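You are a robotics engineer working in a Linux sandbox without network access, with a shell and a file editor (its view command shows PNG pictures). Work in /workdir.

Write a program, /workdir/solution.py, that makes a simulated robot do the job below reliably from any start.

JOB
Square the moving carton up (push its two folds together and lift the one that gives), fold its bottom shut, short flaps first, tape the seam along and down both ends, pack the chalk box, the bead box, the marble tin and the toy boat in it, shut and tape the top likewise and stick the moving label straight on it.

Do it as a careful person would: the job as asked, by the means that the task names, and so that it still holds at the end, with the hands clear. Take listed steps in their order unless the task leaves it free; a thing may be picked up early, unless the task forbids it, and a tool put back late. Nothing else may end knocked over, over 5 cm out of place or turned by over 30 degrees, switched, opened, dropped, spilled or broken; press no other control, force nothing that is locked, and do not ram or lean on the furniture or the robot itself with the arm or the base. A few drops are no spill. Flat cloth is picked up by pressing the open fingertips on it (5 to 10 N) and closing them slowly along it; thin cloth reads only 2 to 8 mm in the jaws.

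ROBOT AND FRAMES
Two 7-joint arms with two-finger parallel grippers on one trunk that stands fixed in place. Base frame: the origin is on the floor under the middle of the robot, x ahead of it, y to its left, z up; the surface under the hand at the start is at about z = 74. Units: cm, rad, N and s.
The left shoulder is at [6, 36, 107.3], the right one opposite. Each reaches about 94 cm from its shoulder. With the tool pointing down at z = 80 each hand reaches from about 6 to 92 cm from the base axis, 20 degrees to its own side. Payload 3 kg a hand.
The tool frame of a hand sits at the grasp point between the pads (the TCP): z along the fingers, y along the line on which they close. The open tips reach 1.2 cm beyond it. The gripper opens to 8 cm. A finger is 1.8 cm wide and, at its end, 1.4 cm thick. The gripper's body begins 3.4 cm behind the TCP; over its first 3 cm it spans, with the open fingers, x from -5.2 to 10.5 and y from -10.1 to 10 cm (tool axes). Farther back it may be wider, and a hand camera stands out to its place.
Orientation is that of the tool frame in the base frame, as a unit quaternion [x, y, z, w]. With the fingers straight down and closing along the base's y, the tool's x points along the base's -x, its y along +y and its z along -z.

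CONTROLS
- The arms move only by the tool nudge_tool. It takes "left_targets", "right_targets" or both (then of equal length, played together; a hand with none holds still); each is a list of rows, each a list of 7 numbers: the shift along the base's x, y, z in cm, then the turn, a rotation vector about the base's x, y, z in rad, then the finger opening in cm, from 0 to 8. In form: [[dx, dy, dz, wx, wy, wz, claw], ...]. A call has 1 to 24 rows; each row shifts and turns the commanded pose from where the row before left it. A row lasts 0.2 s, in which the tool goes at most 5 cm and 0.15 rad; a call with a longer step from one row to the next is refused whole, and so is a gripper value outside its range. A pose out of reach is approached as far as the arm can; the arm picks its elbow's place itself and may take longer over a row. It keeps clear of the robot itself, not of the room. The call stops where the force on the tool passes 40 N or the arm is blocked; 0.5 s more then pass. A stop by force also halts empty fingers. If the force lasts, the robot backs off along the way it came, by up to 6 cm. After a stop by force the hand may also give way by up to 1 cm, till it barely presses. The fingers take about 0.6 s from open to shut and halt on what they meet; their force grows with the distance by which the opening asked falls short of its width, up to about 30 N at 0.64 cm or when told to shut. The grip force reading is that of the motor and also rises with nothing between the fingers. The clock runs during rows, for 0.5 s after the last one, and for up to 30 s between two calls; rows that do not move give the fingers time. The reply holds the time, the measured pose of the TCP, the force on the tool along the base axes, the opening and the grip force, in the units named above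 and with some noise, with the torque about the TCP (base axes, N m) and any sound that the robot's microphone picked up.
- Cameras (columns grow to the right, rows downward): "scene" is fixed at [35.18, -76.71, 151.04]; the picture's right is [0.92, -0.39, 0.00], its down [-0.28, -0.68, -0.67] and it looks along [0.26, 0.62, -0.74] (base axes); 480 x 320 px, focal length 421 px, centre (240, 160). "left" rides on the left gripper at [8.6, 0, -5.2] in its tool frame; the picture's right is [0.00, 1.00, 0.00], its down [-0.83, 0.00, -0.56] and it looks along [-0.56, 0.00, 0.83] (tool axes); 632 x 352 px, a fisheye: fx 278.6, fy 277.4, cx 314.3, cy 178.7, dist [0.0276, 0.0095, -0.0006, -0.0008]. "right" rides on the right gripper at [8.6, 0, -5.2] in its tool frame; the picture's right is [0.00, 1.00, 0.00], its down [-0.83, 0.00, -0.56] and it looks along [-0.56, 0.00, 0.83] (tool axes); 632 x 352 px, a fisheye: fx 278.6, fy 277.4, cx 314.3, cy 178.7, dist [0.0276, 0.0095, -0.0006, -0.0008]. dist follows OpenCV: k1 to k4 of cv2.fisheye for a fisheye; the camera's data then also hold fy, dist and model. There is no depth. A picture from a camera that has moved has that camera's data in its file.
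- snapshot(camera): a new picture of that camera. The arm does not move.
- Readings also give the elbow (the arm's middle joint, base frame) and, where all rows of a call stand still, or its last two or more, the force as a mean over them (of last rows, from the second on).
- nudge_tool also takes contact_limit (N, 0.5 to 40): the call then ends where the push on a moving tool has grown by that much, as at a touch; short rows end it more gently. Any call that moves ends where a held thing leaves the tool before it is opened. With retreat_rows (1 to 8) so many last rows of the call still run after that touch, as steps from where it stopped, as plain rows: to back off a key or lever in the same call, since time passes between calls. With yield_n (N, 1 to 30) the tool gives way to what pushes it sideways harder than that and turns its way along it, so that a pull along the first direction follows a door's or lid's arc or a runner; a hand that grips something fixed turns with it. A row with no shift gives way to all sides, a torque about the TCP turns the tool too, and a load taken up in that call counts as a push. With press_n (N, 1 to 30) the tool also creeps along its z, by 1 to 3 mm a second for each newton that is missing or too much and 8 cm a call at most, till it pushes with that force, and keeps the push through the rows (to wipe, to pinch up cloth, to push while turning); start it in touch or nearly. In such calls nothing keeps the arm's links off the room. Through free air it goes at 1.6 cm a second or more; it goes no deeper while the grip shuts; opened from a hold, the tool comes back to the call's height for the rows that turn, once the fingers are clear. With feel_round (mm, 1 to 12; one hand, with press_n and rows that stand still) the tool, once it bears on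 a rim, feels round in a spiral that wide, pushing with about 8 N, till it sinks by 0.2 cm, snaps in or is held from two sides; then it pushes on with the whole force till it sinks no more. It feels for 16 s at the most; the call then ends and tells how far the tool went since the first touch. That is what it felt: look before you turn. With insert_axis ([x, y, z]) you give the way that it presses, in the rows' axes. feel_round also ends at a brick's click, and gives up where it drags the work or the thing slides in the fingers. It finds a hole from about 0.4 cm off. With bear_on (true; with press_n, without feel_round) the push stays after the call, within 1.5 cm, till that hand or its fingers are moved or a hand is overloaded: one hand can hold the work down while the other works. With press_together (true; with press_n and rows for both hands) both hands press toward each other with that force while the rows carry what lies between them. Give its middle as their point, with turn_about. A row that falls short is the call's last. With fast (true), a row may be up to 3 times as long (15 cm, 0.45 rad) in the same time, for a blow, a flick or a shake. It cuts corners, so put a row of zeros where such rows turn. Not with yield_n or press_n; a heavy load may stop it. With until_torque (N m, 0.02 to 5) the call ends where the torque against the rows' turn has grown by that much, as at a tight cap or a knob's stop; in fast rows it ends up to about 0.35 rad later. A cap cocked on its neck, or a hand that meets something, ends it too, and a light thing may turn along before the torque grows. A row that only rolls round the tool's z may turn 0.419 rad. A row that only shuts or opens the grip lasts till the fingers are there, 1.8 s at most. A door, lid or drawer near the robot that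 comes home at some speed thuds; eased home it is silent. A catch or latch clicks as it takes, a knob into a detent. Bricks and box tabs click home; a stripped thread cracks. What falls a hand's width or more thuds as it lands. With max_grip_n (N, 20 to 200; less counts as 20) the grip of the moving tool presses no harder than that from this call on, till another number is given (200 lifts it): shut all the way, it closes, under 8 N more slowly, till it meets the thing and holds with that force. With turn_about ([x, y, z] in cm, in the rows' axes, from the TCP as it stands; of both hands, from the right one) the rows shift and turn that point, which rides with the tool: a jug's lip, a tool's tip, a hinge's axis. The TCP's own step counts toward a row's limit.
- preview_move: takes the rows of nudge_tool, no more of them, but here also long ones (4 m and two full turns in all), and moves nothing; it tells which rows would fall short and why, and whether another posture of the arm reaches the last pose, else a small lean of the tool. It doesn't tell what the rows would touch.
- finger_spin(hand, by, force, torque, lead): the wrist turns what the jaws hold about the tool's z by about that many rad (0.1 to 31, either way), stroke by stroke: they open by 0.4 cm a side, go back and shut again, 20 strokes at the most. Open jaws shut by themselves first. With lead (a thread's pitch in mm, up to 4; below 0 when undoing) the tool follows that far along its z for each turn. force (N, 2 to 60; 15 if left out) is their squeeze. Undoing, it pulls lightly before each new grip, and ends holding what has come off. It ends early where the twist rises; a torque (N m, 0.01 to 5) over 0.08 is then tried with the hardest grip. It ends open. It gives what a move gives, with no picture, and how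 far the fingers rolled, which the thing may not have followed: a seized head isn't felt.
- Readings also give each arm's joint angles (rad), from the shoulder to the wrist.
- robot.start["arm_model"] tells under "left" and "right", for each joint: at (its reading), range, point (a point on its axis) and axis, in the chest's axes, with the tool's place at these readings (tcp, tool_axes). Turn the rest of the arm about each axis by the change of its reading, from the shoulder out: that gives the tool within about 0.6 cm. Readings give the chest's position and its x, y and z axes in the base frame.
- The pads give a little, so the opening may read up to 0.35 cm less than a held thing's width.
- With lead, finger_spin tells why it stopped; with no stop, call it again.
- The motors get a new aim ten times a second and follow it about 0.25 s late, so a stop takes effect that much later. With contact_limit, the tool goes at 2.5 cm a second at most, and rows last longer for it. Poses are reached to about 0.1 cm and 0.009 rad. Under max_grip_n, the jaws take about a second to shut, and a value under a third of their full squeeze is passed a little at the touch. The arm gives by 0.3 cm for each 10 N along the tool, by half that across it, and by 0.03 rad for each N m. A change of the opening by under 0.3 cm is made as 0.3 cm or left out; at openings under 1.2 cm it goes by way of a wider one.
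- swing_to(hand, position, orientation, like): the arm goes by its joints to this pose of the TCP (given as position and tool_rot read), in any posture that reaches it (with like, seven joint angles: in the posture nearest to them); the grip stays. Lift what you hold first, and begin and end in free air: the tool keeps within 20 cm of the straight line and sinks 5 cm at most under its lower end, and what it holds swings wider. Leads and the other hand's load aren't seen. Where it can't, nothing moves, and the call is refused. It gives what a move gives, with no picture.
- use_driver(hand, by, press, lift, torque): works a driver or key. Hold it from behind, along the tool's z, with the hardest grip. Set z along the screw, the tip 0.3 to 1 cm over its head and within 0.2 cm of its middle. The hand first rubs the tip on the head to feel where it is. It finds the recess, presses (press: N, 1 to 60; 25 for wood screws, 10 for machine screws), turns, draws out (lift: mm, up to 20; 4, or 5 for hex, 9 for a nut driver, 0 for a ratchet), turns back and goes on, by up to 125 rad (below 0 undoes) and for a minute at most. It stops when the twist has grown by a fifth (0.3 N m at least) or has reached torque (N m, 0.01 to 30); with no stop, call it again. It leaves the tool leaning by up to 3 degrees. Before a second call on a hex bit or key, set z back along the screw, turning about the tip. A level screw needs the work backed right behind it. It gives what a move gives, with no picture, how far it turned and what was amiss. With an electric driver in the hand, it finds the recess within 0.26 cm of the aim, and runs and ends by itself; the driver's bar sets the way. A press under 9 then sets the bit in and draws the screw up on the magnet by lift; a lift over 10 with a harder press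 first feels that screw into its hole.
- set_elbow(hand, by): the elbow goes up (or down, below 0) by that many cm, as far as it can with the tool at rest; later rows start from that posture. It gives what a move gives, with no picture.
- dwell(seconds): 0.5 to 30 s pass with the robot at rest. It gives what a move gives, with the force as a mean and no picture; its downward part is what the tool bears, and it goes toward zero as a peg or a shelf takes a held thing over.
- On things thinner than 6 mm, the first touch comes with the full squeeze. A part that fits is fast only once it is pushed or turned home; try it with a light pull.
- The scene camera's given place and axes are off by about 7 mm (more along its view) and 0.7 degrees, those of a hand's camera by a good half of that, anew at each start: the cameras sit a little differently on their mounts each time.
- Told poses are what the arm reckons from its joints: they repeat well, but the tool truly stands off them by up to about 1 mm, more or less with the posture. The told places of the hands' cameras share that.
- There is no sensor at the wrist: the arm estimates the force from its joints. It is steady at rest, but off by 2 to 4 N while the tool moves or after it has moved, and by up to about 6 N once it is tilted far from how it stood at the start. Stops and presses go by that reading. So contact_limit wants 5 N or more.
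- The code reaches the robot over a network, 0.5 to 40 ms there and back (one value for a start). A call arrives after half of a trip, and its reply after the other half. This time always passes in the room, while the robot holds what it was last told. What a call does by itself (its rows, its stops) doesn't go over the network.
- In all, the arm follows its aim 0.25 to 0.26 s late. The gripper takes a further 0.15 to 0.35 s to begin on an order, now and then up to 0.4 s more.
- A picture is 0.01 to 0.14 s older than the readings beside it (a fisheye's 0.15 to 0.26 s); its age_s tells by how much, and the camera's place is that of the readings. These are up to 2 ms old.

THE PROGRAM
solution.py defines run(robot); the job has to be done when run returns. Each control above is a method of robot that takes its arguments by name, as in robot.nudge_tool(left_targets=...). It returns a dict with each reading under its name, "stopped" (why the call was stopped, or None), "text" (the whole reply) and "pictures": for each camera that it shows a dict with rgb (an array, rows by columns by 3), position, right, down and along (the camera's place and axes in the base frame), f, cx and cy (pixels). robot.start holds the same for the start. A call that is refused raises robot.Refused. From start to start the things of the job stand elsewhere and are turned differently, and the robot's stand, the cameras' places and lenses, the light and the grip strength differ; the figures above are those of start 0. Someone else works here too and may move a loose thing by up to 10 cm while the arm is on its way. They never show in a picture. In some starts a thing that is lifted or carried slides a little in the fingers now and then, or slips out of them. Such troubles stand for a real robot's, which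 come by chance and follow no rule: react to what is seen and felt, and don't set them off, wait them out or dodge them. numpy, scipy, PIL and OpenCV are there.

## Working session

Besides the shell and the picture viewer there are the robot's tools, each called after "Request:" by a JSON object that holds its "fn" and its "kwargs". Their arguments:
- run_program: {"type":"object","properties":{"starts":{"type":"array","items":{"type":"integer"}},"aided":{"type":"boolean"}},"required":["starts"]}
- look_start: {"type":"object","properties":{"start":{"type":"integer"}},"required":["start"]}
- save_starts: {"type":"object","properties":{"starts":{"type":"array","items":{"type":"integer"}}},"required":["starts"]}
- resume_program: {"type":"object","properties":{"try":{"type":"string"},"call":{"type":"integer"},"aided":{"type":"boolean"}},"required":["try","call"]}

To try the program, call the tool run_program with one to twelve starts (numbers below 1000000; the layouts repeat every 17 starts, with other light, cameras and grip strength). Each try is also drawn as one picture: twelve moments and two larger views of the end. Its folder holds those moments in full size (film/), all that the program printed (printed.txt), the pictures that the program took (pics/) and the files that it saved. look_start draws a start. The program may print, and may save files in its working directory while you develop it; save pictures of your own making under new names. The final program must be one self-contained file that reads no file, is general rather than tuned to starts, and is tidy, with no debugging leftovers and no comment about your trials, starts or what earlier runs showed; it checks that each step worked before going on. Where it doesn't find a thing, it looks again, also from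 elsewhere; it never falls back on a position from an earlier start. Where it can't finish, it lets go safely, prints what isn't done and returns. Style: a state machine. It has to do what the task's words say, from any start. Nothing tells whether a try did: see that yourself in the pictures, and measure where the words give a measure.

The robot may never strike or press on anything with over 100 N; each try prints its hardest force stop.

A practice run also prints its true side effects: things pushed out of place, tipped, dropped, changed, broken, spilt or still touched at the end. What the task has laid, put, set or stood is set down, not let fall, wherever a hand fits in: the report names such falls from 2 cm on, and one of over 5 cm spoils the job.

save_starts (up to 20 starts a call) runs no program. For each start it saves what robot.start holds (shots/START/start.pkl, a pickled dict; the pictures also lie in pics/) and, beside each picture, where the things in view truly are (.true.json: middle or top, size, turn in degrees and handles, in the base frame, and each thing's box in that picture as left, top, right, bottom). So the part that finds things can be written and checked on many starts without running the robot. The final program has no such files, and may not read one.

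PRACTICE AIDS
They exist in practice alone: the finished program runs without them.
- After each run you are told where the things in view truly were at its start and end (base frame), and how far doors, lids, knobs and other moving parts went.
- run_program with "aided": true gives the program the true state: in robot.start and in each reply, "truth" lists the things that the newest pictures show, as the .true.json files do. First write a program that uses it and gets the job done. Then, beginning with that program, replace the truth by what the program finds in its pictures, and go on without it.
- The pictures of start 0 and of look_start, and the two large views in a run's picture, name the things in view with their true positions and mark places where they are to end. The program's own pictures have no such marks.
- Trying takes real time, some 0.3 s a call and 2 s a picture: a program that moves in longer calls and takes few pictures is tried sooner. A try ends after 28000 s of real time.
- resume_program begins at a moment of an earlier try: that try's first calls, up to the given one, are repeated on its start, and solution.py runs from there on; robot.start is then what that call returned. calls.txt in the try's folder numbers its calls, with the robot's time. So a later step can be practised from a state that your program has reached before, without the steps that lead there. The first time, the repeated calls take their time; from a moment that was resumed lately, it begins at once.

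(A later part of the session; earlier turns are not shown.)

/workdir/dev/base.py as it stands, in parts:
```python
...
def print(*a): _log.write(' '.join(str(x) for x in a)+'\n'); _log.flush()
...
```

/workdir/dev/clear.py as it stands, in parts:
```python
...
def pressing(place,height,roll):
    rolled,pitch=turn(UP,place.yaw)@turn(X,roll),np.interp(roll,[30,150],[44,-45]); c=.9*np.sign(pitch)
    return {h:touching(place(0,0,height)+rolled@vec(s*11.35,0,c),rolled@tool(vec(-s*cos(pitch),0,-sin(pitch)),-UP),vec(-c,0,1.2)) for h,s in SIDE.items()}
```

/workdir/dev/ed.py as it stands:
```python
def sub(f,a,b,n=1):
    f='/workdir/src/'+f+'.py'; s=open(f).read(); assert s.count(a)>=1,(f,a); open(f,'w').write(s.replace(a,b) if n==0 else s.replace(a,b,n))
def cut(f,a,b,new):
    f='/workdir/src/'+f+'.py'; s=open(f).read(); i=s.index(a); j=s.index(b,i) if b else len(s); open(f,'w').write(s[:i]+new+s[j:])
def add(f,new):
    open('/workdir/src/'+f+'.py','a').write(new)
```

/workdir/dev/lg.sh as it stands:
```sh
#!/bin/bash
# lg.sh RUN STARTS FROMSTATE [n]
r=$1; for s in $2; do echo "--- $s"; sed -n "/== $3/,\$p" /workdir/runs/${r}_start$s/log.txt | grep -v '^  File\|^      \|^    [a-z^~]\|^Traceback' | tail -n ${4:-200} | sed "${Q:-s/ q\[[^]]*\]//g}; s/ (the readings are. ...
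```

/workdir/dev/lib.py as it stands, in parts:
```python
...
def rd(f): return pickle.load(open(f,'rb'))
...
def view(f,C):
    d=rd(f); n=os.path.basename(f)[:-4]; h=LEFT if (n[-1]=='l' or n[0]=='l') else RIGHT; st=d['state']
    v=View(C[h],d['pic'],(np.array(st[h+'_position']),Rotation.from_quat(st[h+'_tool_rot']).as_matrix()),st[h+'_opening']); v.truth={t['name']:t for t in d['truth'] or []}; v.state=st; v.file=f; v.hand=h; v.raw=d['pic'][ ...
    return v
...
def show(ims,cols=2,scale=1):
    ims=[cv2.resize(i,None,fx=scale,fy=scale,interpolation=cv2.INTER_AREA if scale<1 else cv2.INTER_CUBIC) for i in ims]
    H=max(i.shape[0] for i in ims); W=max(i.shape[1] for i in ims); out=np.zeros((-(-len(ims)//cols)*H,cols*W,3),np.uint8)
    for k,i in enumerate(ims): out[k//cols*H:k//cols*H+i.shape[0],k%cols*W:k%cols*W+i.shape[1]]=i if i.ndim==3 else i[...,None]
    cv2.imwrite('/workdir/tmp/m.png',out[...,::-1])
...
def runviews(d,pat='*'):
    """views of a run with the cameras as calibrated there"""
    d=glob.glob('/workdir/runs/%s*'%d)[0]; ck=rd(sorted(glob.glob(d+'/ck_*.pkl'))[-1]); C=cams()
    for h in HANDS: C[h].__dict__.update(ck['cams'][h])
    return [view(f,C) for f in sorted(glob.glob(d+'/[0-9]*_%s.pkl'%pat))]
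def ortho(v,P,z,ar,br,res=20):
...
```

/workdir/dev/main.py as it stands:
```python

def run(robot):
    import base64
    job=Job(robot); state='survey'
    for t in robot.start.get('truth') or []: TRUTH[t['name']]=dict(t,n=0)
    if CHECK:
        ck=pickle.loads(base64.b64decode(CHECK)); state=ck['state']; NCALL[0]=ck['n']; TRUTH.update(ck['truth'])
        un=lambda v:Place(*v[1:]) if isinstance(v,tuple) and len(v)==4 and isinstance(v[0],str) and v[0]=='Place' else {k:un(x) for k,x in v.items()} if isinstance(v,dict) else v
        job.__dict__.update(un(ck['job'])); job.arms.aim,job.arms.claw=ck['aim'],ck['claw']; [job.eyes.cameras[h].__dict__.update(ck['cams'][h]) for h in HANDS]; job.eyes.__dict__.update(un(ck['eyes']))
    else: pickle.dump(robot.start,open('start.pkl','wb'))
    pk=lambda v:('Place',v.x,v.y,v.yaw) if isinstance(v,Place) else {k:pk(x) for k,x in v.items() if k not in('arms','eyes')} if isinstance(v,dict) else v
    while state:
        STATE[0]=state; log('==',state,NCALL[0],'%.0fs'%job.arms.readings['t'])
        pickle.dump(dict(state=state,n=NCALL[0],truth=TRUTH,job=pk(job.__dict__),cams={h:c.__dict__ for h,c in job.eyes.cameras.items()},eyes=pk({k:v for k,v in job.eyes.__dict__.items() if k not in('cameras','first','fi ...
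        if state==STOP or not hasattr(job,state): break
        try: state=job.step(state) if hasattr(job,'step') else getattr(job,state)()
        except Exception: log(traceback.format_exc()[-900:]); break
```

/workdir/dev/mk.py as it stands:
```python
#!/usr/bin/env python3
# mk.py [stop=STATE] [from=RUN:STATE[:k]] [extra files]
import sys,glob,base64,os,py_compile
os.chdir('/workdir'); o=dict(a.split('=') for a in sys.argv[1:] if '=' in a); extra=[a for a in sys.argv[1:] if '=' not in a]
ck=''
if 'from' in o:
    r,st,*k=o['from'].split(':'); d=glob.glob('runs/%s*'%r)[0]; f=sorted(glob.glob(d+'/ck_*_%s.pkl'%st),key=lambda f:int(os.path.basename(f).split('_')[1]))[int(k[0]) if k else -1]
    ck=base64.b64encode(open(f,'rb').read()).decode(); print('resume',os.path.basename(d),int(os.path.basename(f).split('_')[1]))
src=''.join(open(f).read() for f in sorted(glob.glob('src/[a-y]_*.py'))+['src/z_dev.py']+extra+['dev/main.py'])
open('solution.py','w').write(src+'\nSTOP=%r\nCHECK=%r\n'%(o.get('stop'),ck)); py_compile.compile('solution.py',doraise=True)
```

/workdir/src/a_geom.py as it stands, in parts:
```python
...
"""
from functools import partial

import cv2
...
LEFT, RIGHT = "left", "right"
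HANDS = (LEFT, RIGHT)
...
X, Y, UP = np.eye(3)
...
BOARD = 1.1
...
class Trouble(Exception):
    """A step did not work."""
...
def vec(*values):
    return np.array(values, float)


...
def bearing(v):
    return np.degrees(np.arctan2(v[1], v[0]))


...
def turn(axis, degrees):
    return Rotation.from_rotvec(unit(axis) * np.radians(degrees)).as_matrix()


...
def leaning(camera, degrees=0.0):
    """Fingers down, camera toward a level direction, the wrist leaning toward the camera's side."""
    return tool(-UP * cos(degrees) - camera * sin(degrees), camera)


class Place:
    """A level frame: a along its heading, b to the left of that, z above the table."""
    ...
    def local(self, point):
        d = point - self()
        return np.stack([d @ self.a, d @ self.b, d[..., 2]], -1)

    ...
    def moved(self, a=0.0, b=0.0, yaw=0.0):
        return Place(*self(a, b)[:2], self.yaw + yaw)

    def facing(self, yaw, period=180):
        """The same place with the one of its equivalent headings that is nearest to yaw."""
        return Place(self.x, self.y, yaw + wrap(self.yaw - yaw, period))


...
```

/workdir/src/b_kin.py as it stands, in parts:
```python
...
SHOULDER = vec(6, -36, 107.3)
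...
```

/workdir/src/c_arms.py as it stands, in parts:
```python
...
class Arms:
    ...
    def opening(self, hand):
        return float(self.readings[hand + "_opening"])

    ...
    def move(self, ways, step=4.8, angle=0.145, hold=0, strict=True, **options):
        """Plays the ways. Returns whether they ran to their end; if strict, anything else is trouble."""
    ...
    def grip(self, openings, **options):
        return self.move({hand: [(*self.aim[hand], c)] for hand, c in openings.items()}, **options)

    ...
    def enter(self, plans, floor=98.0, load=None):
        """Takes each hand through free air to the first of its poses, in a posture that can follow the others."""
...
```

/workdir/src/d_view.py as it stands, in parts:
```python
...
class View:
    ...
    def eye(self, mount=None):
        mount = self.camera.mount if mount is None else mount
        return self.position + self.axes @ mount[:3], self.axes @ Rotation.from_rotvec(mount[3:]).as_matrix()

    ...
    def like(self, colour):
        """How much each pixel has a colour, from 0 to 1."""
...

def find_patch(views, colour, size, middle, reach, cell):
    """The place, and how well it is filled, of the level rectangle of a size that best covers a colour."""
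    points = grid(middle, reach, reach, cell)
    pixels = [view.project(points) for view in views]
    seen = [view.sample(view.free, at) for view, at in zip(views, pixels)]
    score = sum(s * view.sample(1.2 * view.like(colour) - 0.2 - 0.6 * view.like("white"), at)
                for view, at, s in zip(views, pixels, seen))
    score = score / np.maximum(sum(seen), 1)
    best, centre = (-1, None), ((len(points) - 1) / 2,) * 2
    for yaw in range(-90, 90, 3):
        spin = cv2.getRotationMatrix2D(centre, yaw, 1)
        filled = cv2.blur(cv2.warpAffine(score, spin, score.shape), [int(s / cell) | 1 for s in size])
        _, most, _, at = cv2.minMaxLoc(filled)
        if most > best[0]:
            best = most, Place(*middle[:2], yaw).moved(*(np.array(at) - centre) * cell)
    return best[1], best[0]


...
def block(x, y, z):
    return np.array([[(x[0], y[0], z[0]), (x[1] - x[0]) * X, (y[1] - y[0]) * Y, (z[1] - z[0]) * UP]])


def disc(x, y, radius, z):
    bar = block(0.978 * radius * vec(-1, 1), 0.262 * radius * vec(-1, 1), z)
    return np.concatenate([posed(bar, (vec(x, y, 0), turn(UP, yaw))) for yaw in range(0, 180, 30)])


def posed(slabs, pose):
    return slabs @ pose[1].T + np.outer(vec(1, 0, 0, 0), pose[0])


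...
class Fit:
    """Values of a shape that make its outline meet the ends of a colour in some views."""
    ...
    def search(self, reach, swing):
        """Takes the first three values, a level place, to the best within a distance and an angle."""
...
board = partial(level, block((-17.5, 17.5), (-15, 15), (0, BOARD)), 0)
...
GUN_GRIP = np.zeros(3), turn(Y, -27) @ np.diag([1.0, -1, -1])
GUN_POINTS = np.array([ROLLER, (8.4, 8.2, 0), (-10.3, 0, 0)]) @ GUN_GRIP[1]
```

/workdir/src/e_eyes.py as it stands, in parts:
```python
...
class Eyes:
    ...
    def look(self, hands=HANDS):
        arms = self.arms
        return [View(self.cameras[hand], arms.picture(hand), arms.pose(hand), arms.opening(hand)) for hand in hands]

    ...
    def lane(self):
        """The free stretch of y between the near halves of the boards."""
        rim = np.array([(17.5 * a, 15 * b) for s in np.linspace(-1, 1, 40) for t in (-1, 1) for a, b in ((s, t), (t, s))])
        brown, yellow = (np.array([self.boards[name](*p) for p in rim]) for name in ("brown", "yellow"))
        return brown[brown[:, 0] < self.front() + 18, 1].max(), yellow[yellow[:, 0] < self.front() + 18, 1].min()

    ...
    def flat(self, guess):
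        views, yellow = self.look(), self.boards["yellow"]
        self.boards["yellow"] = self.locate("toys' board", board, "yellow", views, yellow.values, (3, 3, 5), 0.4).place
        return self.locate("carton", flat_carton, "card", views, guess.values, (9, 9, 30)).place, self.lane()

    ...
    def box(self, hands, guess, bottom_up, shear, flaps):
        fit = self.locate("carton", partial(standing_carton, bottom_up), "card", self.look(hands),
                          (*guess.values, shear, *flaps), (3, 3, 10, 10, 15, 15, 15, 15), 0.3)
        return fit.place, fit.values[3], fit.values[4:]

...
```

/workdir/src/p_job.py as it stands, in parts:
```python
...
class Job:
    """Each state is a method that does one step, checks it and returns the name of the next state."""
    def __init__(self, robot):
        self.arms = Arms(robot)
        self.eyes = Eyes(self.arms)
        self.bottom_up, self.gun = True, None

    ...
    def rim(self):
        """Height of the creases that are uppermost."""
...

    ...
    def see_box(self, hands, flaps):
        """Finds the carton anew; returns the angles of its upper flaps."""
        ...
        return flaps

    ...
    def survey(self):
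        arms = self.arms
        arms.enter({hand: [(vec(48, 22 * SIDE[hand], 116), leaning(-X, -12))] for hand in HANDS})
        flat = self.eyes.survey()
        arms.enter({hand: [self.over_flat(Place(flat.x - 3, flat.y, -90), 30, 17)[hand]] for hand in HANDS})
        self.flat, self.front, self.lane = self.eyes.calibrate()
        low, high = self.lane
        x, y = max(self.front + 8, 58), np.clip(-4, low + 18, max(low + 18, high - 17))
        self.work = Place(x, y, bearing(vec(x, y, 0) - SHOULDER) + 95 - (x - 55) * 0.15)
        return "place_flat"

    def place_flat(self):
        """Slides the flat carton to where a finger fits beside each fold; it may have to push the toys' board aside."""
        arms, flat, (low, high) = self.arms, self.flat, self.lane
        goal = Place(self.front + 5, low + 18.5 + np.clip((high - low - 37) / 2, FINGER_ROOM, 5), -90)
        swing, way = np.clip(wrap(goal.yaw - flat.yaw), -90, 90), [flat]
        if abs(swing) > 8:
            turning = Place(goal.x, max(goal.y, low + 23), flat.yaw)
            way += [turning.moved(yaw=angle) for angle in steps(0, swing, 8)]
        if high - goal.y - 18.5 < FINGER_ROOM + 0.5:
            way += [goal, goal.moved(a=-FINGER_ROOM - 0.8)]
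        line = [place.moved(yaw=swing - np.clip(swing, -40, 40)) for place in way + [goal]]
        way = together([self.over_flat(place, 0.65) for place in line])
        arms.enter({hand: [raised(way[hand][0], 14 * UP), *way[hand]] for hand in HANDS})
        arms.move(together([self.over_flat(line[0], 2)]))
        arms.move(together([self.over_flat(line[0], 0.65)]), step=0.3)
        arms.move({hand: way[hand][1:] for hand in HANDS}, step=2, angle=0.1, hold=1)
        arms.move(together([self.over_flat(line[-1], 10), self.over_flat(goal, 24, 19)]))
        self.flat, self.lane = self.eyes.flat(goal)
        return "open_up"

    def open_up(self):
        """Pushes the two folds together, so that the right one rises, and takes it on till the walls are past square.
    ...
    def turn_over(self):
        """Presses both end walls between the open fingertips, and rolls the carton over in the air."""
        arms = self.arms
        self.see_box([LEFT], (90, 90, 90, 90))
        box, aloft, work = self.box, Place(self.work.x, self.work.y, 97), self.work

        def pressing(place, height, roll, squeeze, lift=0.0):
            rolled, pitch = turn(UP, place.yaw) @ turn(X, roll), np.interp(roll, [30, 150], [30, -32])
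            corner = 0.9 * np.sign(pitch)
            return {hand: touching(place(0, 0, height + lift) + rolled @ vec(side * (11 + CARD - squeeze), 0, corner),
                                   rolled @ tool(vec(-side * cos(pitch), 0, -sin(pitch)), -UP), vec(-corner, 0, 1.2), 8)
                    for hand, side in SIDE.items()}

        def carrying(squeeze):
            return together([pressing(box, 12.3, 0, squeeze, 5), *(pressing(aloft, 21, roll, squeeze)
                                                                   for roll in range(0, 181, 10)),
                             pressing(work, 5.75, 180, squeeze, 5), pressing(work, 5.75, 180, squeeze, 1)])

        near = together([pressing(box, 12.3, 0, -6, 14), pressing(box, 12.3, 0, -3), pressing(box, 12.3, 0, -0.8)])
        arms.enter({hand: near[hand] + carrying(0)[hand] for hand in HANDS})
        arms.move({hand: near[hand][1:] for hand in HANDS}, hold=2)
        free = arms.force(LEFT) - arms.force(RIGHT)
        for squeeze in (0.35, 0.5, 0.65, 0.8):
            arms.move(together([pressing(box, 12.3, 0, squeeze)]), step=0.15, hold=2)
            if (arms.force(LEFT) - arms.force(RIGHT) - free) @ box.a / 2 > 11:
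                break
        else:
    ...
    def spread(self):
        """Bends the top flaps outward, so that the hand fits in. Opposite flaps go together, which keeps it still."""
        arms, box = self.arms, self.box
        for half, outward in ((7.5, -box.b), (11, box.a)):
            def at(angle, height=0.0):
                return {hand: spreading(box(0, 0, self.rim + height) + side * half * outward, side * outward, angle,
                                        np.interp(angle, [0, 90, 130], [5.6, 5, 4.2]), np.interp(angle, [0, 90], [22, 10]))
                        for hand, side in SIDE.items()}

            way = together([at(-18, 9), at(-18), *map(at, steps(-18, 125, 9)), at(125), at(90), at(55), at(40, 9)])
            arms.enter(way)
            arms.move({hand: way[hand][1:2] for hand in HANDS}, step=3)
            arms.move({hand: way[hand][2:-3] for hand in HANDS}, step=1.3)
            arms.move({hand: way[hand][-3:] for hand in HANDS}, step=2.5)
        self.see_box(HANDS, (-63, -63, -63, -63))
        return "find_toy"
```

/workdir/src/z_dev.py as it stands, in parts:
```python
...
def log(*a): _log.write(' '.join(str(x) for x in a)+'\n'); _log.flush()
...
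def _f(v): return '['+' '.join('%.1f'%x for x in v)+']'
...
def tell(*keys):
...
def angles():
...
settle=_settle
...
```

```bash
cd /workdir; python3 - <<'E'
exec(open('dev/ed.py').read())
sub('p_job','''self.work.y, 97), self.work''','''self.work.y, 90), self.work''')
sub('p_job','Place(self.work.x, self.work.y, 90)','Place(self.work.x + 6, self.work.y, 90)')
sub('p_job','[30, -32]','[44, -45]')
sub('p_job','12.3, 0, squeeze','10.6, 0, squeeze',0)
sub('p_job','5.75','7.4',0)
sub('p_job','''[pressing(box, 12.3, 0, -6, 14), pressing(box, 12.3, 0, -3), pressing(box, 12.3, 0, -0.8)]''','''[pressing(box, 10.6, 0, -6, 16), pressing(box, 10.6, 0, -3, 3), pressing(box, 10.6, 0, -0.8)]''')
sub('p_job','180, -3, 1), pressing(work, 7.4, 180, -6, 20)','180, -3, 3), pressing(work, 7.4, 180, -6, 20)')
cut('p_job','''        low, high = self.lane
        x, y = max''','''        return "place_flat"''','')
sub('p_job','''        self.flat, self.lane = self.eyes.flat(goal)
''','''        self.flat, self.lane = self.eyes.flat(goal)
        x, y = max(self.front + 8, 58), max(self.lane[0] + 17.5, min(-4, self.lane[1] - 25))
        self.work = Place(x, y, bearing(vec(x, y, 0) - SHOULDER) + 95 - (x - 55) * 0.15)
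''')
sub('a_geom','from functools import partial\n','from collections import namedtuple\nfrom functools import partial\n')
sub('d_view','''GUN_POINTS = np''','''GUN_POINTS = np''')
add('d_view','''

# A toy is held with the TCP at a height over its foot; its slot is where the TCP goes in the carton: a, b, z, and the
# hand's roll and lean, which keep its body and camera off the rim.
Toy = namedtuple("Toy", "name colour size slabs grip slot")
BOW = posed(block((-2, 2), (-1.1, 1.1), (0, 2)), (vec(2.9, 0, 0), np.eye(3)))
TOYS = (Toy("chalk box", "blue", (9.2, 5.4), block((-4.6, 4.6), (-2.7, 2.7), (0, 2.6)), 2.4, (0, -0.8, 3.9, 0, 22)),
        Toy("bead box", "purple", (7.8, 5), block((-3.9, 3.9), (-2.5, 2.5), (0, 3.4)), 3.3, (6.2, 0.8, 5.6, 23, 11)),
        Toy("marble tin", "red", (5.4, 5.4), disc(0, 0, 2.7, (0, 3.5)), 3.4, (-6.1, 0.8, 5.7, -21, 11)),
        Toy("toy boat", "teal", (8.6, 4), block((-4.2, 3.2), (-2, 2), (0, 2)), 1.9, (0, -0.3, 5.4, 0, 16)))
''')
add('e_eyes','''
    def floor(self, place):
        """The height of what a thing at a place lies on."""
        return BOARD * any((np.abs(board.local(place())[:2]) < (18, 15.5)).all() for board in self.boards.values())

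    def toy(self, toy, around, reach):
        """A toy's place, if the left hand's camera sees it near a place."""
        views = self.look([LEFT])
        place, filled = find_patch(views, toy.colour, toy.size, around(0, 0, BOARD + toy.grip), reach, 0.3)
        if filled > 0.2:
            shape = partial(level, toy.slabs, self.floor(place))
            fit = max((settle([Fit(shape, toy.colour, views, way.values, (3, 3, 20), 0.35)])
                       for way in (place, place.moved(yaw=180))), key=lambda fit: fit.agreement)
            if fit.agreement > 0.45:
                return fit.place
        return None
''')
sub('p_job','self.bottom_up, self.gun = True, None','self.bottom_up, self.gun, self.toys = True, None, list(TOYS)')
sub('p_job','return "find_toy"','return "take_toy"')
add('p_job','''
    def in_slot(self, toy, height=0.0):
        a, b, z, roll, lean = toy.slot
        return self.box(a, b, z + height), turn(self.box.b, -roll) @ leaning(-self.box.b, -lean)

    def take_toy(self):
        arms, toy, yellow = self.arms, self.toys[0], self.eyes.boards["yellow"]
        arms.enter({RIGHT: [(self.box(-27, 0, 27), leaning(-self.box.a, 12))],
                    LEFT: [(yellow(0, 0, 30) + 4 * Y, leaning(Y, -26), 8)]})
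        place = self.eyes.toy(toy, yellow, 27)
        if place is None:
            raise Trouble("the %s is not in view" % toy.name)

        def over(height):
            camera = place.facing(45, 180 if toy.size[0] > toy.size[1] else 1).a
            return (place(0, 0, self.eyes.floor(place) + toy.grip + height), leaning(camera, -toy.slot[4]),
                    min(8, toy.size[1] + 2))

        arms.enter({LEFT: [over(12), over(0), over(19), self.in_slot(toy, 17), self.in_slot(toy)]}, 88)
        place = self.eyes.toy(toy, place, 13)
        if place is None:
            raise Trouble("the %s is not in view" % toy.name)
        arms.move({LEFT: [over(6), over(2)]}, step=3)
        arms.move({LEFT: [over(0)]}, step=1)
        arms.grip({LEFT: 0}, hold=2)
        arms.move({LEFT: [over(2)[:2], over(19)[:2]]}, step=3)
        if abs(arms.opening(LEFT) + 0.15 - toy.size[1]) > 0.5:
            raise Trouble("the %s is not in the hand" % toy.name)
        return "pack_toy"

    def pack_toy(self):
        arms, toy = self.arms, self.toys[0]
        arms.enter({LEFT: [self.in_slot(toy, 17), self.in_slot(toy)]}, 90)
        self.box, self.shear, _ = self.eyes.box(HANDS, self.box, False, 90, (-63, -63, -63, -63))
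        arms.move({LEFT: [self.in_slot(toy, 12), self.in_slot(toy, 5)]}, step=2.5)
        arms.move({LEFT: [self.in_slot(toy, 1.5)]}, step=0.5)
        arms.move({LEFT: [self.in_slot(toy, -DEEPER)]}, step=0.15, strict=False, contact_limit=6)
        arms.grip({LEFT: toy.size[1] + 0.7}, hold=2)
        arms.move({LEFT: [self.in_slot(toy, 4), self.in_slot(toy, 17)]}, step=2)
        self.eyes.look([LEFT])
        self.toys.pop(0)
        return "take_toy" if self.toys else "look_box"

    def look_box(self):
        self.see_box(HANDS, (-63, -63, -63, -63))
        return "fold_short"


DEEPER = 1.0
''')
add('z_dev','''def _toy(self,toy,*a,_o=Eyes.toy):
    r=_o(self,toy,*a); log('   toy',r and _f(r.values)); tell(toy.name); return r
Eyes.toy=_toy
def _pack(self,_o=Job.pack_toy):
    try: return _o(self)
    finally: tell('chalk','bead','tin','boat'); angles()
Job.pack_toy=_pack
''')
s=open('src/z_dev.py').read()
E
python3 - <<'E'
s=open('/workdir/dev/main.py').read()
s=s.replace("job.__dict__.update(un(ck['job']));","job.__dict__.update(un(ck['job'])); job.toys=[t for t in TOYS if t.name in ck.get('toys',[t.name])]; state=RENAME.get(state,state);")
s=s.replace("k not in('arms','eyes')","k not in('arms','eyes','toys')").replace("dict(state=state,","dict(toys=[t.name for t in job.toys],state=state,")
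s=s.replace("def run(robot):","RENAME={'find_toy':'take_toy'}\ndef run(robot):")
open('/workdir/dev/main.py','w').write(s)
E
python3 dev/mk.py from=049_start7:turn_over stop=fold_short; cat > /tmp/t.py <<'E'
exec(open('/workdir/dev/lib.py').read())
V=runviews('047_start7','nothing') 
d='/workdir/runs/049_start7'; V=runviews('049_start7','find_toy_l')
v=V[-1]; P=Place(61.6,44.5,95); show([ortho(v,P,z,(-7,7),(-4,4),40) for z in(1.1,2.6,3.1,3.6)]+[ortho(V[-2],P,z,(-7,7),(-4,4),40) for z in(1.1,2.6,3.1,3.6)],2)
E
python3 /tmp/t.py
```

```text
resume 049_start7 126
```

View /workdir/tmp/m.png

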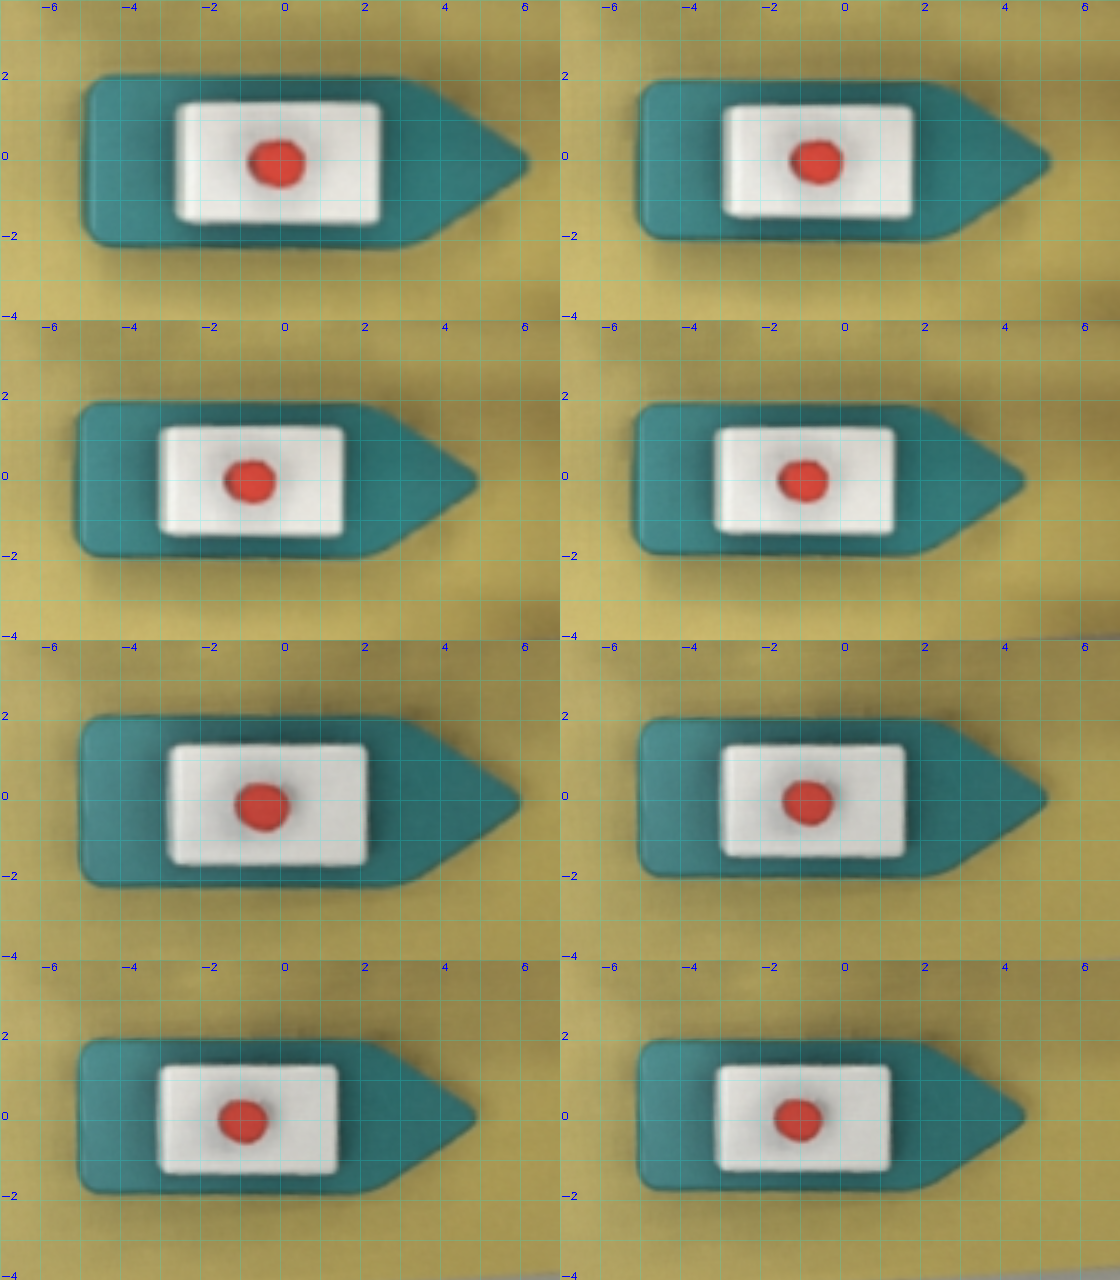

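```bash
cd /workdir; python3 - <<'E'
exec(open('dev/ed.py').read())
cut('d_view','BOW = ','TOYS = ','''HULL = np.concatenate([block((-4.2, 3.2), (-2, 2), (0, 1.7)), [[(0.4, 0, 0), (2.8, -2, 0), (2.8, 2, 0), 1.7 * UP]]])
''')
sub('d_view','block((-4.2, 3.2), (-2, 2), (0, 2)), 1.9, (0, -0.3, 5.4, 0, 16))','HULL, 1.8, (0, -0.3, 5.3, 0, 16))')
E
python3 dev/mk.py from=049_start7:turn_over stop=fold_short
```

```text
resume 049_start7 126
```

Request:
{"fn": "resume_program", "kwargs": {"try": "049_start7", "call": 126, "aided": true}}

```text
start 7: the program ran to its end; ended at 319 s after 34 calls; force stops 0; side effects: none; picture: runs/050_start7/film.png
truly, at the start (base frame, cm): moving carton middle [47.8, 3.0, 74.2], turned -80.0 degrees; chalk box middle [63.7, 28.8, 76.4], turned 96.0 degrees; moving carton inside top [43.4, 2.3, 81.8], turned -80.0 degrees; bead box middle [51.7, 48.1, 76.8], turned 96.0 degrees; marble tin middle [53.7, 38.1, 76.8], turned 9.0 degrees; toy boat middle [61.4, 44.2, 77.0], turned 95.0 degrees; moving label middle [59.0, -47.7, 82.6], turned -88.0 degrees; small yellow play board middle [52.6, 36.6, 74.5], turned 9.0 degrees; moving carton back top flap middle [59.1, -10.2, 75.1], turned to 0.0 degrees (shut 90.0, open 0.0); moving carton leaflet middle [82.3, 5.7, 87.3], turned -92.0 degrees; moving carton back wall middle [50.4, -11.7, 75.1], turned to 178.0 degrees (shut 90.0, open 0.0); red tape gun middle [51.4, -31.6, 78.0], turned 2.0 degrees; moving carton left wall middle [47.2, 6.5, 74.8], turned to 2.0 degrees (shut 90.0, open 0.0); moving carton left bottom flap middle [38.9, 5.0, 74.8], turned to 0.0 degrees (shut 90.0, open 0.0); moving carton left top flap middle [55.6, 7.9, 74.8], turned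 to 0.0 degrees (shut 90.0, open 0.0); moving carton front top flap middle [56.6, 4.5, 74.2], turned to 0.0 degrees (shut 90.0, open 0.0)
truly, at the end (base frame, cm): moving carton middle [64.3, 0.6, 79.2], turned -56.0 degrees; chalk box middle [63.7, 29.0, 76.4], turned 96.0 degrees; moving carton inside top [57.9, -3.6, 74.8], turned -56.0 degrees; bead box middle [51.8, 48.4, 76.8], turned 96.0 degrees; marble tin middle [53.8, 38.4, 76.8], turned 9.0 degrees; toy boat middle [61.6, 44.5, 77.0], turned 95.0 degrees; moving label middle [59.0, -47.7, 82.6], turned -88.0 degrees; moving carton right top flap middle [66.2, -15.8, 85.8], turned to -61.0 degrees (shut 90.0, open 0.0); small yellow play board middle [52.6, 37.0, 74.5], turned 9.0 degrees; tennis ball middle [76.8, 45.6, 77.3], turned 81.0 degrees; moving carton left top flap middle [49.9, 8.2, 85.6], turned to -63.3 degrees (shut 90.0, open 0.0); moving carton right wall middle [64.2, -13.2, 79.3], turned to 87.9 degrees (shut 90.0, open 0.0); moving carton front top flap middle [67.1, 2.5, 86.0], turned to -63.4 degrees (shut 90.0, open 0.0); moving carton left wall middle [51.8, 5.5, 79.3], turned to 87.9 degrees (shut 90.0, open 0.0); red tape gun middle [51.1, -31.5, 78.0], turned 1.0 degrees; moving carton leaflet middle [82.4, 5.7, 87.3], turned -92.0 degrees
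truly, parts that move: moving carton back top flap turns from 90 (shut) to 0 (open) degrees: 0 at the start, -126 to 0.9 on the way, -64.4 at the end; moving carton back wall turns from 90 (shut) to 0 (open) degrees: 178 at the start, 92.1 to 178 on the way, 92.1 at the end; moving carton left wall turns from 90 (shut) to 0 (open) degrees: 2 at the start, 2 to 87.9 on the way, 87.9 at the end; moving carton left bottom flap turns from 90 (shut) to 0 (open) degrees: 0 at the start, 0 to 89.7 on the way, 89.7 at the end; moving carton left top flap turns from 90 (shut) to 0 (open) degrees: 0 at the start, -124.1 to 0 on the way, -63.3 at the end; moving carton front top flap turns from 90 (shut) to 0 (open) degrees: 0 at the start, -125.2 to 1.7 on the way, -63.4 at the end; moving carton front bottom flap turns from 90 (shut) to 0 (open) degrees: 42.3 at the start, 42.3 to 90.1 on the way, 89.9 at the end; moving carton back bottom flap turns from 90 (shut) to 0 (open) degrees: 46.1 at the start, 46.1 to 90.1 on the way, 89.9 at the end
```

```bash
cd /workdir; dev/lg.sh 050 7 turn_over
```

```text
--- 7
== turn_over 126 242s
#127 245s L[50.2 6.5 105.7] F[0.4 0.3 0.6] o0.0 
   fit [58.1 -4.1 127.7 87.9 89.1 90.0 90.3 90.0] 0.87
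   A bbf=90 bw=92 fbf=90 lbf=90 lw=88 rbf=90 ([51.9, -8.8, 86.6], -53.0, 90) [58.0, -4.1, 91.1]
#129 248s sw L[46.6 10.8 101.7] F[0.5 1.0 -0.2] o0.0 
#130 251s R[69.6 -18.8 101.6] F[3.3 -1.1 -0.7] o8.0 
#131 252s L[49.8 6.8 85.7] F[1.4 -1.7 2.1] o8.0 R[66.4 -14.8 85.6] F[2.0 0.7 0.4] o8.0 
#132 255s L[50.3 6.0 85.7] F[-6.6 5.9 2.3] o8.0 R[66.1 -14.3 85.7] F[11.5 -5.4 -1.3] o8.0 
#133 256s L[50.4 5.9 85.7] F[-9.1 8.8 1.4] o8.0 R[66.1 -14.4 85.7] F[12.3 -9.1 -2.9] o8.0 
#134 262s L[64.8 8.9 95.4] F[-3.2 11.7 1.1] o8.0 R[64.7 -16.8 95.2] F[5.3 -9.5 -4.5] o8.0 
#135 267s L[63.7 8.9 95.5] F[0.8 9.3 -0.2] o8.0 R[63.5 -16.8 95.4] F[0.4 -10.5 -6.0] o8.0 
#136 272s L[50.7 6.5 83.5] F[-5.1 9.6 1.9] o8.0 R[65.6 -14.4 83.6] F[6.0 -11.8 -1.1] o8.0 
#137 274s L[50.2 6.8 82.6] F[1.1 -1.2 -0.6] o8.0 R[65.9 -14.6 82.5] F[4.3 0.8 -1.3] o8.0 
#138 277s L[46.9 11.2 102.6] F[2.2 -0.2 1.5] o8.0 R[69.2 -19.1 102.5] F[1.5 1.2 -1.1] o8.0 
#139 279s sw L[47.2 6.3 100.6] F[-2.1 0.5 0.4] o8.0 
#140 281s sw L[50.3 6.5 105.7] F[0.0 -0.3 0.1] o8.0 
#141 284s sw R[67.2 -17.5 103.3] F[1.8 0.7 -0.5] o8.0 
#142 287s sw R[65.7 -14.5 105.7] F[-0.4 -0.5 -0.2] o8.0 
   fit [58.2 -3.9 124.1 92.6 1.8 7.4 1.5 -0.3] 0.86
   A bw=92 fbf=90 lbf=90 lw=88 rbf=90 rw=88 ([64.4, 0.7, 79.2], -56.0, 90) [58.0, -3.6, 74.8]
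== spread 144 287s
#145 290s L[62.6 -0.9 100.0] F[-1.7 2.1 0.1] o0.0 
#146 294s sw R[53.7 -7.0 100.1] F[0.2 -2.4 -1.4] o8.0 
#147 296s L[62.6 -0.9 91.0] F[-1.0 1.8 0.1] o0.0 R[53.7 -6.9 91.1] F[0.4 -1.3 -2.4] o0.0 
#148 300s L[68.4 2.9 83.2] F[4.3 2.5 7.2] o0.0 R[48.0 -10.7 83.0] F[-2.1 -1.2 2.2] o0.0 
#149 302s L[66.7 1.9 98.8] F[0.7 0.1 1.2] o0.0 R[49.5 -9.8 98.9] F[0.4 -1.7 -1.9] o0.0 
#150 305s L[53.1 3.4 100.1] F[-1.1 0.2 0.1] o0.0 R[63.1 -11.2 100.2] F[0.3 0.2 0.5] o0.0 
#151 306s L[53.2 3.4 91.1] F[-1.7 -0.7 0.0] o0.0 R[63.1 -11.3 91.1] F[2.5 -0.1 -1.2] o0.0 
#152 311s L[49.3 9.2 82.9] F[-3.2 2.5 3.2] o0.0 R[67.0 -17.1 83.1] F[2.8 -5.7 1.3] o0.0 
#153 313s L[50.3 7.7 98.9] F[-0.7 -0.3 0.1] o0.0 R[65.9 -15.5 98.9] F[1.9 -0.6 0.3] o0.0 
#154 314s L[50.8 6.9 105.7] F[1.7 0.1 0.0] o0.0 R[65.5 -14.8 105.7] F[1.8 -1.2 -1.6] o0.0 
   fit [58.0 -3.9 123.2 92.7 -69.5 -64.7 -71.0 -67.8] 0.91
   A btf=-64 bw=92 ftf=-63 lbf=90 ltf=-63 lw=88 rbf=90 rtf=-61 rw=88 ([64.3, 0.6, 79.2], -56.0, 90) [57.9, -3.6, 74.8]
== take_toy 156 314s
#157 317s L[52.2 41.4 104.0] F[1.0 1.1 0.0] o8.0 R[72.8 -26.5 101.0] F[1.4 0.6 -1.9] o0.0 
   fit [63.7 29.5 -84.5] 0.77
   fit [63.7 29.5 95.7] 0.78
   toy [63.7 29.5 95.7]
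   T chalk box {'centre': [63.7, 29.0, 76.4], 'yaw': 96.0, 'tilt': 0}
#159 319s L[63.6 29.7 89.5] F[0.6 1.7 0.6] o7.4 
   fit [62.3 28.1 72.2] 0.24
   fit [62.3 28.1 252.2] 0.24
   toy None
   T chalk box {'centre': [63.7, 29.0, 76.4], 'yaw': 96.0, 'tilt': 0}
<run_path>.Trouble: the chalk box is not in view
```

```bash
cd /workdir; cat > /tmp/t.py <<'E'
exec(open('/workdir/dev/lib.py').read())
V=runviews('050_start7','take_toy_l')
show([x for v in V for x in (v.raw,(v.like('blue')*v.free*255).astype(np.uint8))],2)
E
python3 /tmp/t.py
```

```text
(no output)
```

View /workdir/tmp/m.png

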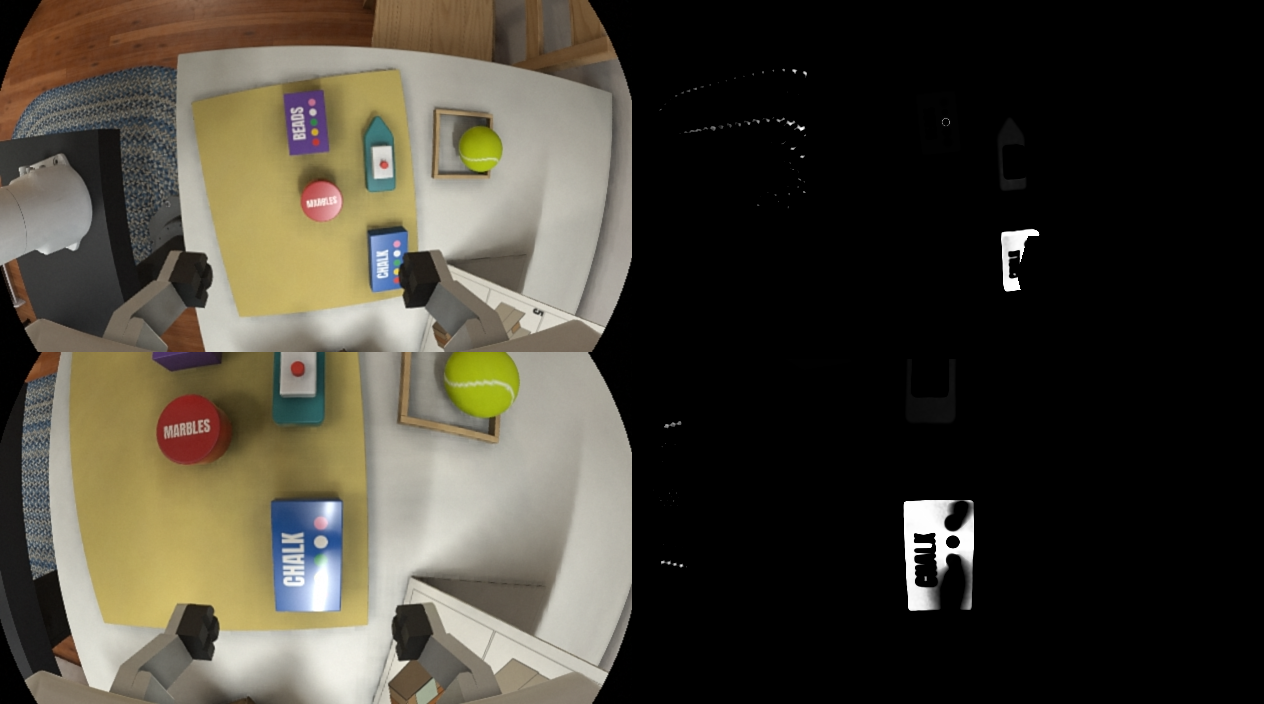

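```bash
cd /workdir; python3 - <<'E'
exec(open('dev/ed.py').read())
sub('d_view','def find_patch(views, colour, size, middle, reach, cell):','def find_patch(views, colour, size, middle, reach, cell, plain=True):')
sub('d_view','- 0.6 * view.like("white"), at)','- 0.6 * plain * view.like("white"), at)')
sub('e_eyes','reach, 0.3)\n        if filled > 0.2:','reach, 0.3, False)\n        if filled > 0.15:')
sub('e_eyes','(3, 3, 20), 0.35)])','(3, 3, 20), 0.35).search(1.6, 15)])')
sub('p_job','yellow(0, 0, 30) + 4 * Y','yellow(0, 0, 32) - 2 * Y')
E
cat > /tmp/t.py <<'E'
exec(open('/workdir/dev/lib.py').read())
import time
for run,pat in(('050_start7','take_toy_l'),('049_start7','find_toy_l')):
  ck=rd(sorted(glob.glob('/workdir/runs/%s/ck_*.pkl'%run))[-1])
  for v in runviews(run,pat):
    e=Eyes(None); e.boards={k:Place(*p[1:]) for k,p in ck['eyes']['boards'].items()}; e.look=lambda h:[v]
    t=time.time(); r=[e.toy(toy,e.boards['yellow'],27) for toy in TOYS]; print([None if p is None else np.round(p.values,1).tolist() for p in r],'%.1f'%(time.time()-t))
E
python3 /tmp/t.py; python3 dev/mk.py from=050_start7:take_toy stop=fold_short
```

```text
[[63.7, 29.5, -84.5], [51.7, 49.0, -84.7], [53.5, 38.6, 66.7], [61.5, 44.1, 93.3]] 0.4
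[[63.7, 28.9, 95.8], None, [53.8, 38.3, 59.2], [61.6, 43.9, 94.6]] 0.4
[None, [51.8, 48.7, -84.2], [53.7, 38.6, 11.3], None] 0.3
[[63.7, 29.2, -83.9], None, None, [61.6, 43.9, 95.1]] 0.3
[None, [51.8, 48.5, -83.9], [53.8, 38.5, -83.4], [62.2, 43.8, 98.6]] 0.4
[[63.6, 29.2, -84.4], [51.9, 48.4, -83.9], [53.7, 38.4, 43.9], [61.6, 43.7, 94.9]] 0.5
[None, [51.9, 48.5, -84.4], [53.8, 38.5, 218.8], [61.7, 43.8, 94.6]] 0.4
resume 050_start7 156
```

Request:
{"fn": "resume_program", "kwargs": {"try": "050_start7", "call": 156, "aided": true}}

```text
start 7: the program ran to its end; ended at 418 s after 71 calls; force stops 0; side effects: none; picture: runs/051_start7/film.png
truly, at the start (base frame, cm): moving carton middle [47.8, 3.0, 74.2], turned -80.0 degrees; chalk box middle [63.7, 28.8, 76.4], turned 96.0 degrees; moving carton inside top [43.4, 2.3, 81.8], turned -80.0 degrees; bead box middle [51.7, 48.1, 76.8], turned 96.0 degrees; marble tin middle [53.7, 38.1, 76.8], turned 9.0 degrees; toy boat middle [61.4, 44.2, 77.0], turned 95.0 degrees; moving label middle [59.0, -47.7, 82.6], turned -88.0 degrees; small yellow play board middle [52.6, 36.6, 74.5], turned 9.0 degrees; moving carton back top flap middle [59.1, -10.2, 75.1], turned to 0.0 degrees (shut 90.0, open 0.0); moving carton leaflet middle [82.3, 5.7, 87.3], turned -92.0 degrees; moving carton back wall middle [50.4, -11.7, 75.1], turned to 178.0 degrees (shut 90.0, open 0.0); red tape gun middle [51.4, -31.6, 78.0], turned 2.0 degrees; moving carton left wall middle [47.2, 6.5, 74.8], turned to 2.0 degrees (shut 90.0, open 0.0); moving carton left bottom flap middle [38.9, 5.0, 74.8], turned to 0.0 degrees (shut 90.0, open 0.0); moving carton left top flap middle [55.6, 7.9, 74.8], turned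 to 0.0 degrees (shut 90.0, open 0.0); moving carton front top flap middle [56.6, 4.5, 74.2], turned to 0.0 degrees (shut 90.0, open 0.0)
truly, at the end (base frame, cm): moving carton middle [64.4, 0.5, 79.2], turned -56.0 degrees; chalk box middle [59.2, -3.4, 75.7], turned 34.0 degrees; moving carton inside top [58.0, -3.8, 74.8], turned -56.0 degrees; bead box middle [53.4, 1.4, 76.4], turned 32.0 degrees; marble tin middle [61.6, -10.8, 76.5], turned -4.0 degrees; toy boat middle [59.2, -3.6, 78.9], turned 35.0 degrees; moving label middle [59.0, -47.7, 82.6], turned -88.0 degrees; moving carton right top flap middle [66.3, -16.0, 85.8], turned to -60.8 degrees (shut 90.0, open 0.0); moving carton left top flap middle [50.0, 8.1, 85.6], turned to -63.2 degrees (shut 90.0, open 0.0); moving carton front top flap middle [67.2, 2.4, 86.0], turned to -63.3 degrees (shut 90.0, open 0.0); moving carton back top flap middle [49.1, -10.4, 86.0], turned to -64.3 degrees (shut 90.0, open 0.0); moving carton left wall middle [51.9, 5.3, 79.3], turned to 87.9 degrees (shut 90.0, open 0.0); moving carton right wall middle [64.4, -13.3, 79.3], turned to 87.9 degrees (shut 90.0, open 0.0); moving carton back wall middle [51.9, -8.5, 79.3], turned to 92.1 degrees (shut 90.0, open 0.0); moving carton left bottom flap middle [54.2, 2.2, 74.6], turned to 89.7 degrees (shut 90.0, open 0.0); moving carton right bottom flap middle [62.1, -10.2, 74.6], turned to 89.7 degrees (shut 90.0, open 0.0)
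truly, parts that move: moving carton back top flap turns from 90 (shut) to 0 (open) degrees: 0 at the start, -126 to 0.9 on the way, -64.3 at the end; moving carton back wall turns from 90 (shut) to 0 (open) degrees: 178 at the start, 92.1 to 178 on the way, 92.1 at the end; moving carton left wall turns from 90 (shut) to 0 (open) degrees: 2 at the start, 2 to 87.9 on the way, 87.9 at the end; moving carton left bottom flap turns from 90 (shut) to 0 (open) degrees: 0 at the start, 0 to 89.7 on the way, 89.7 at the end; moving carton left top flap turns from 90 (shut) to 0 (open) degrees: 0 at the start, -124.1 to 0 on the way, -63.2 at the end; moving carton front top flap turns from 90 (shut) to 0 (open) degrees: 0 at the start, -125.2 to 1.3 on the way, -63.3 at the end; moving carton back bottom flap turns from 90 (shut) to 0 (open) degrees: 90 at the start, 89.8 to 90 on the way, 89.9 at the end; moving carton front bottom flap turns from 90 (shut) to 0 (open) degrees: 90 at the start, 89.9 to 90 on the way, 89.9 at the end
```

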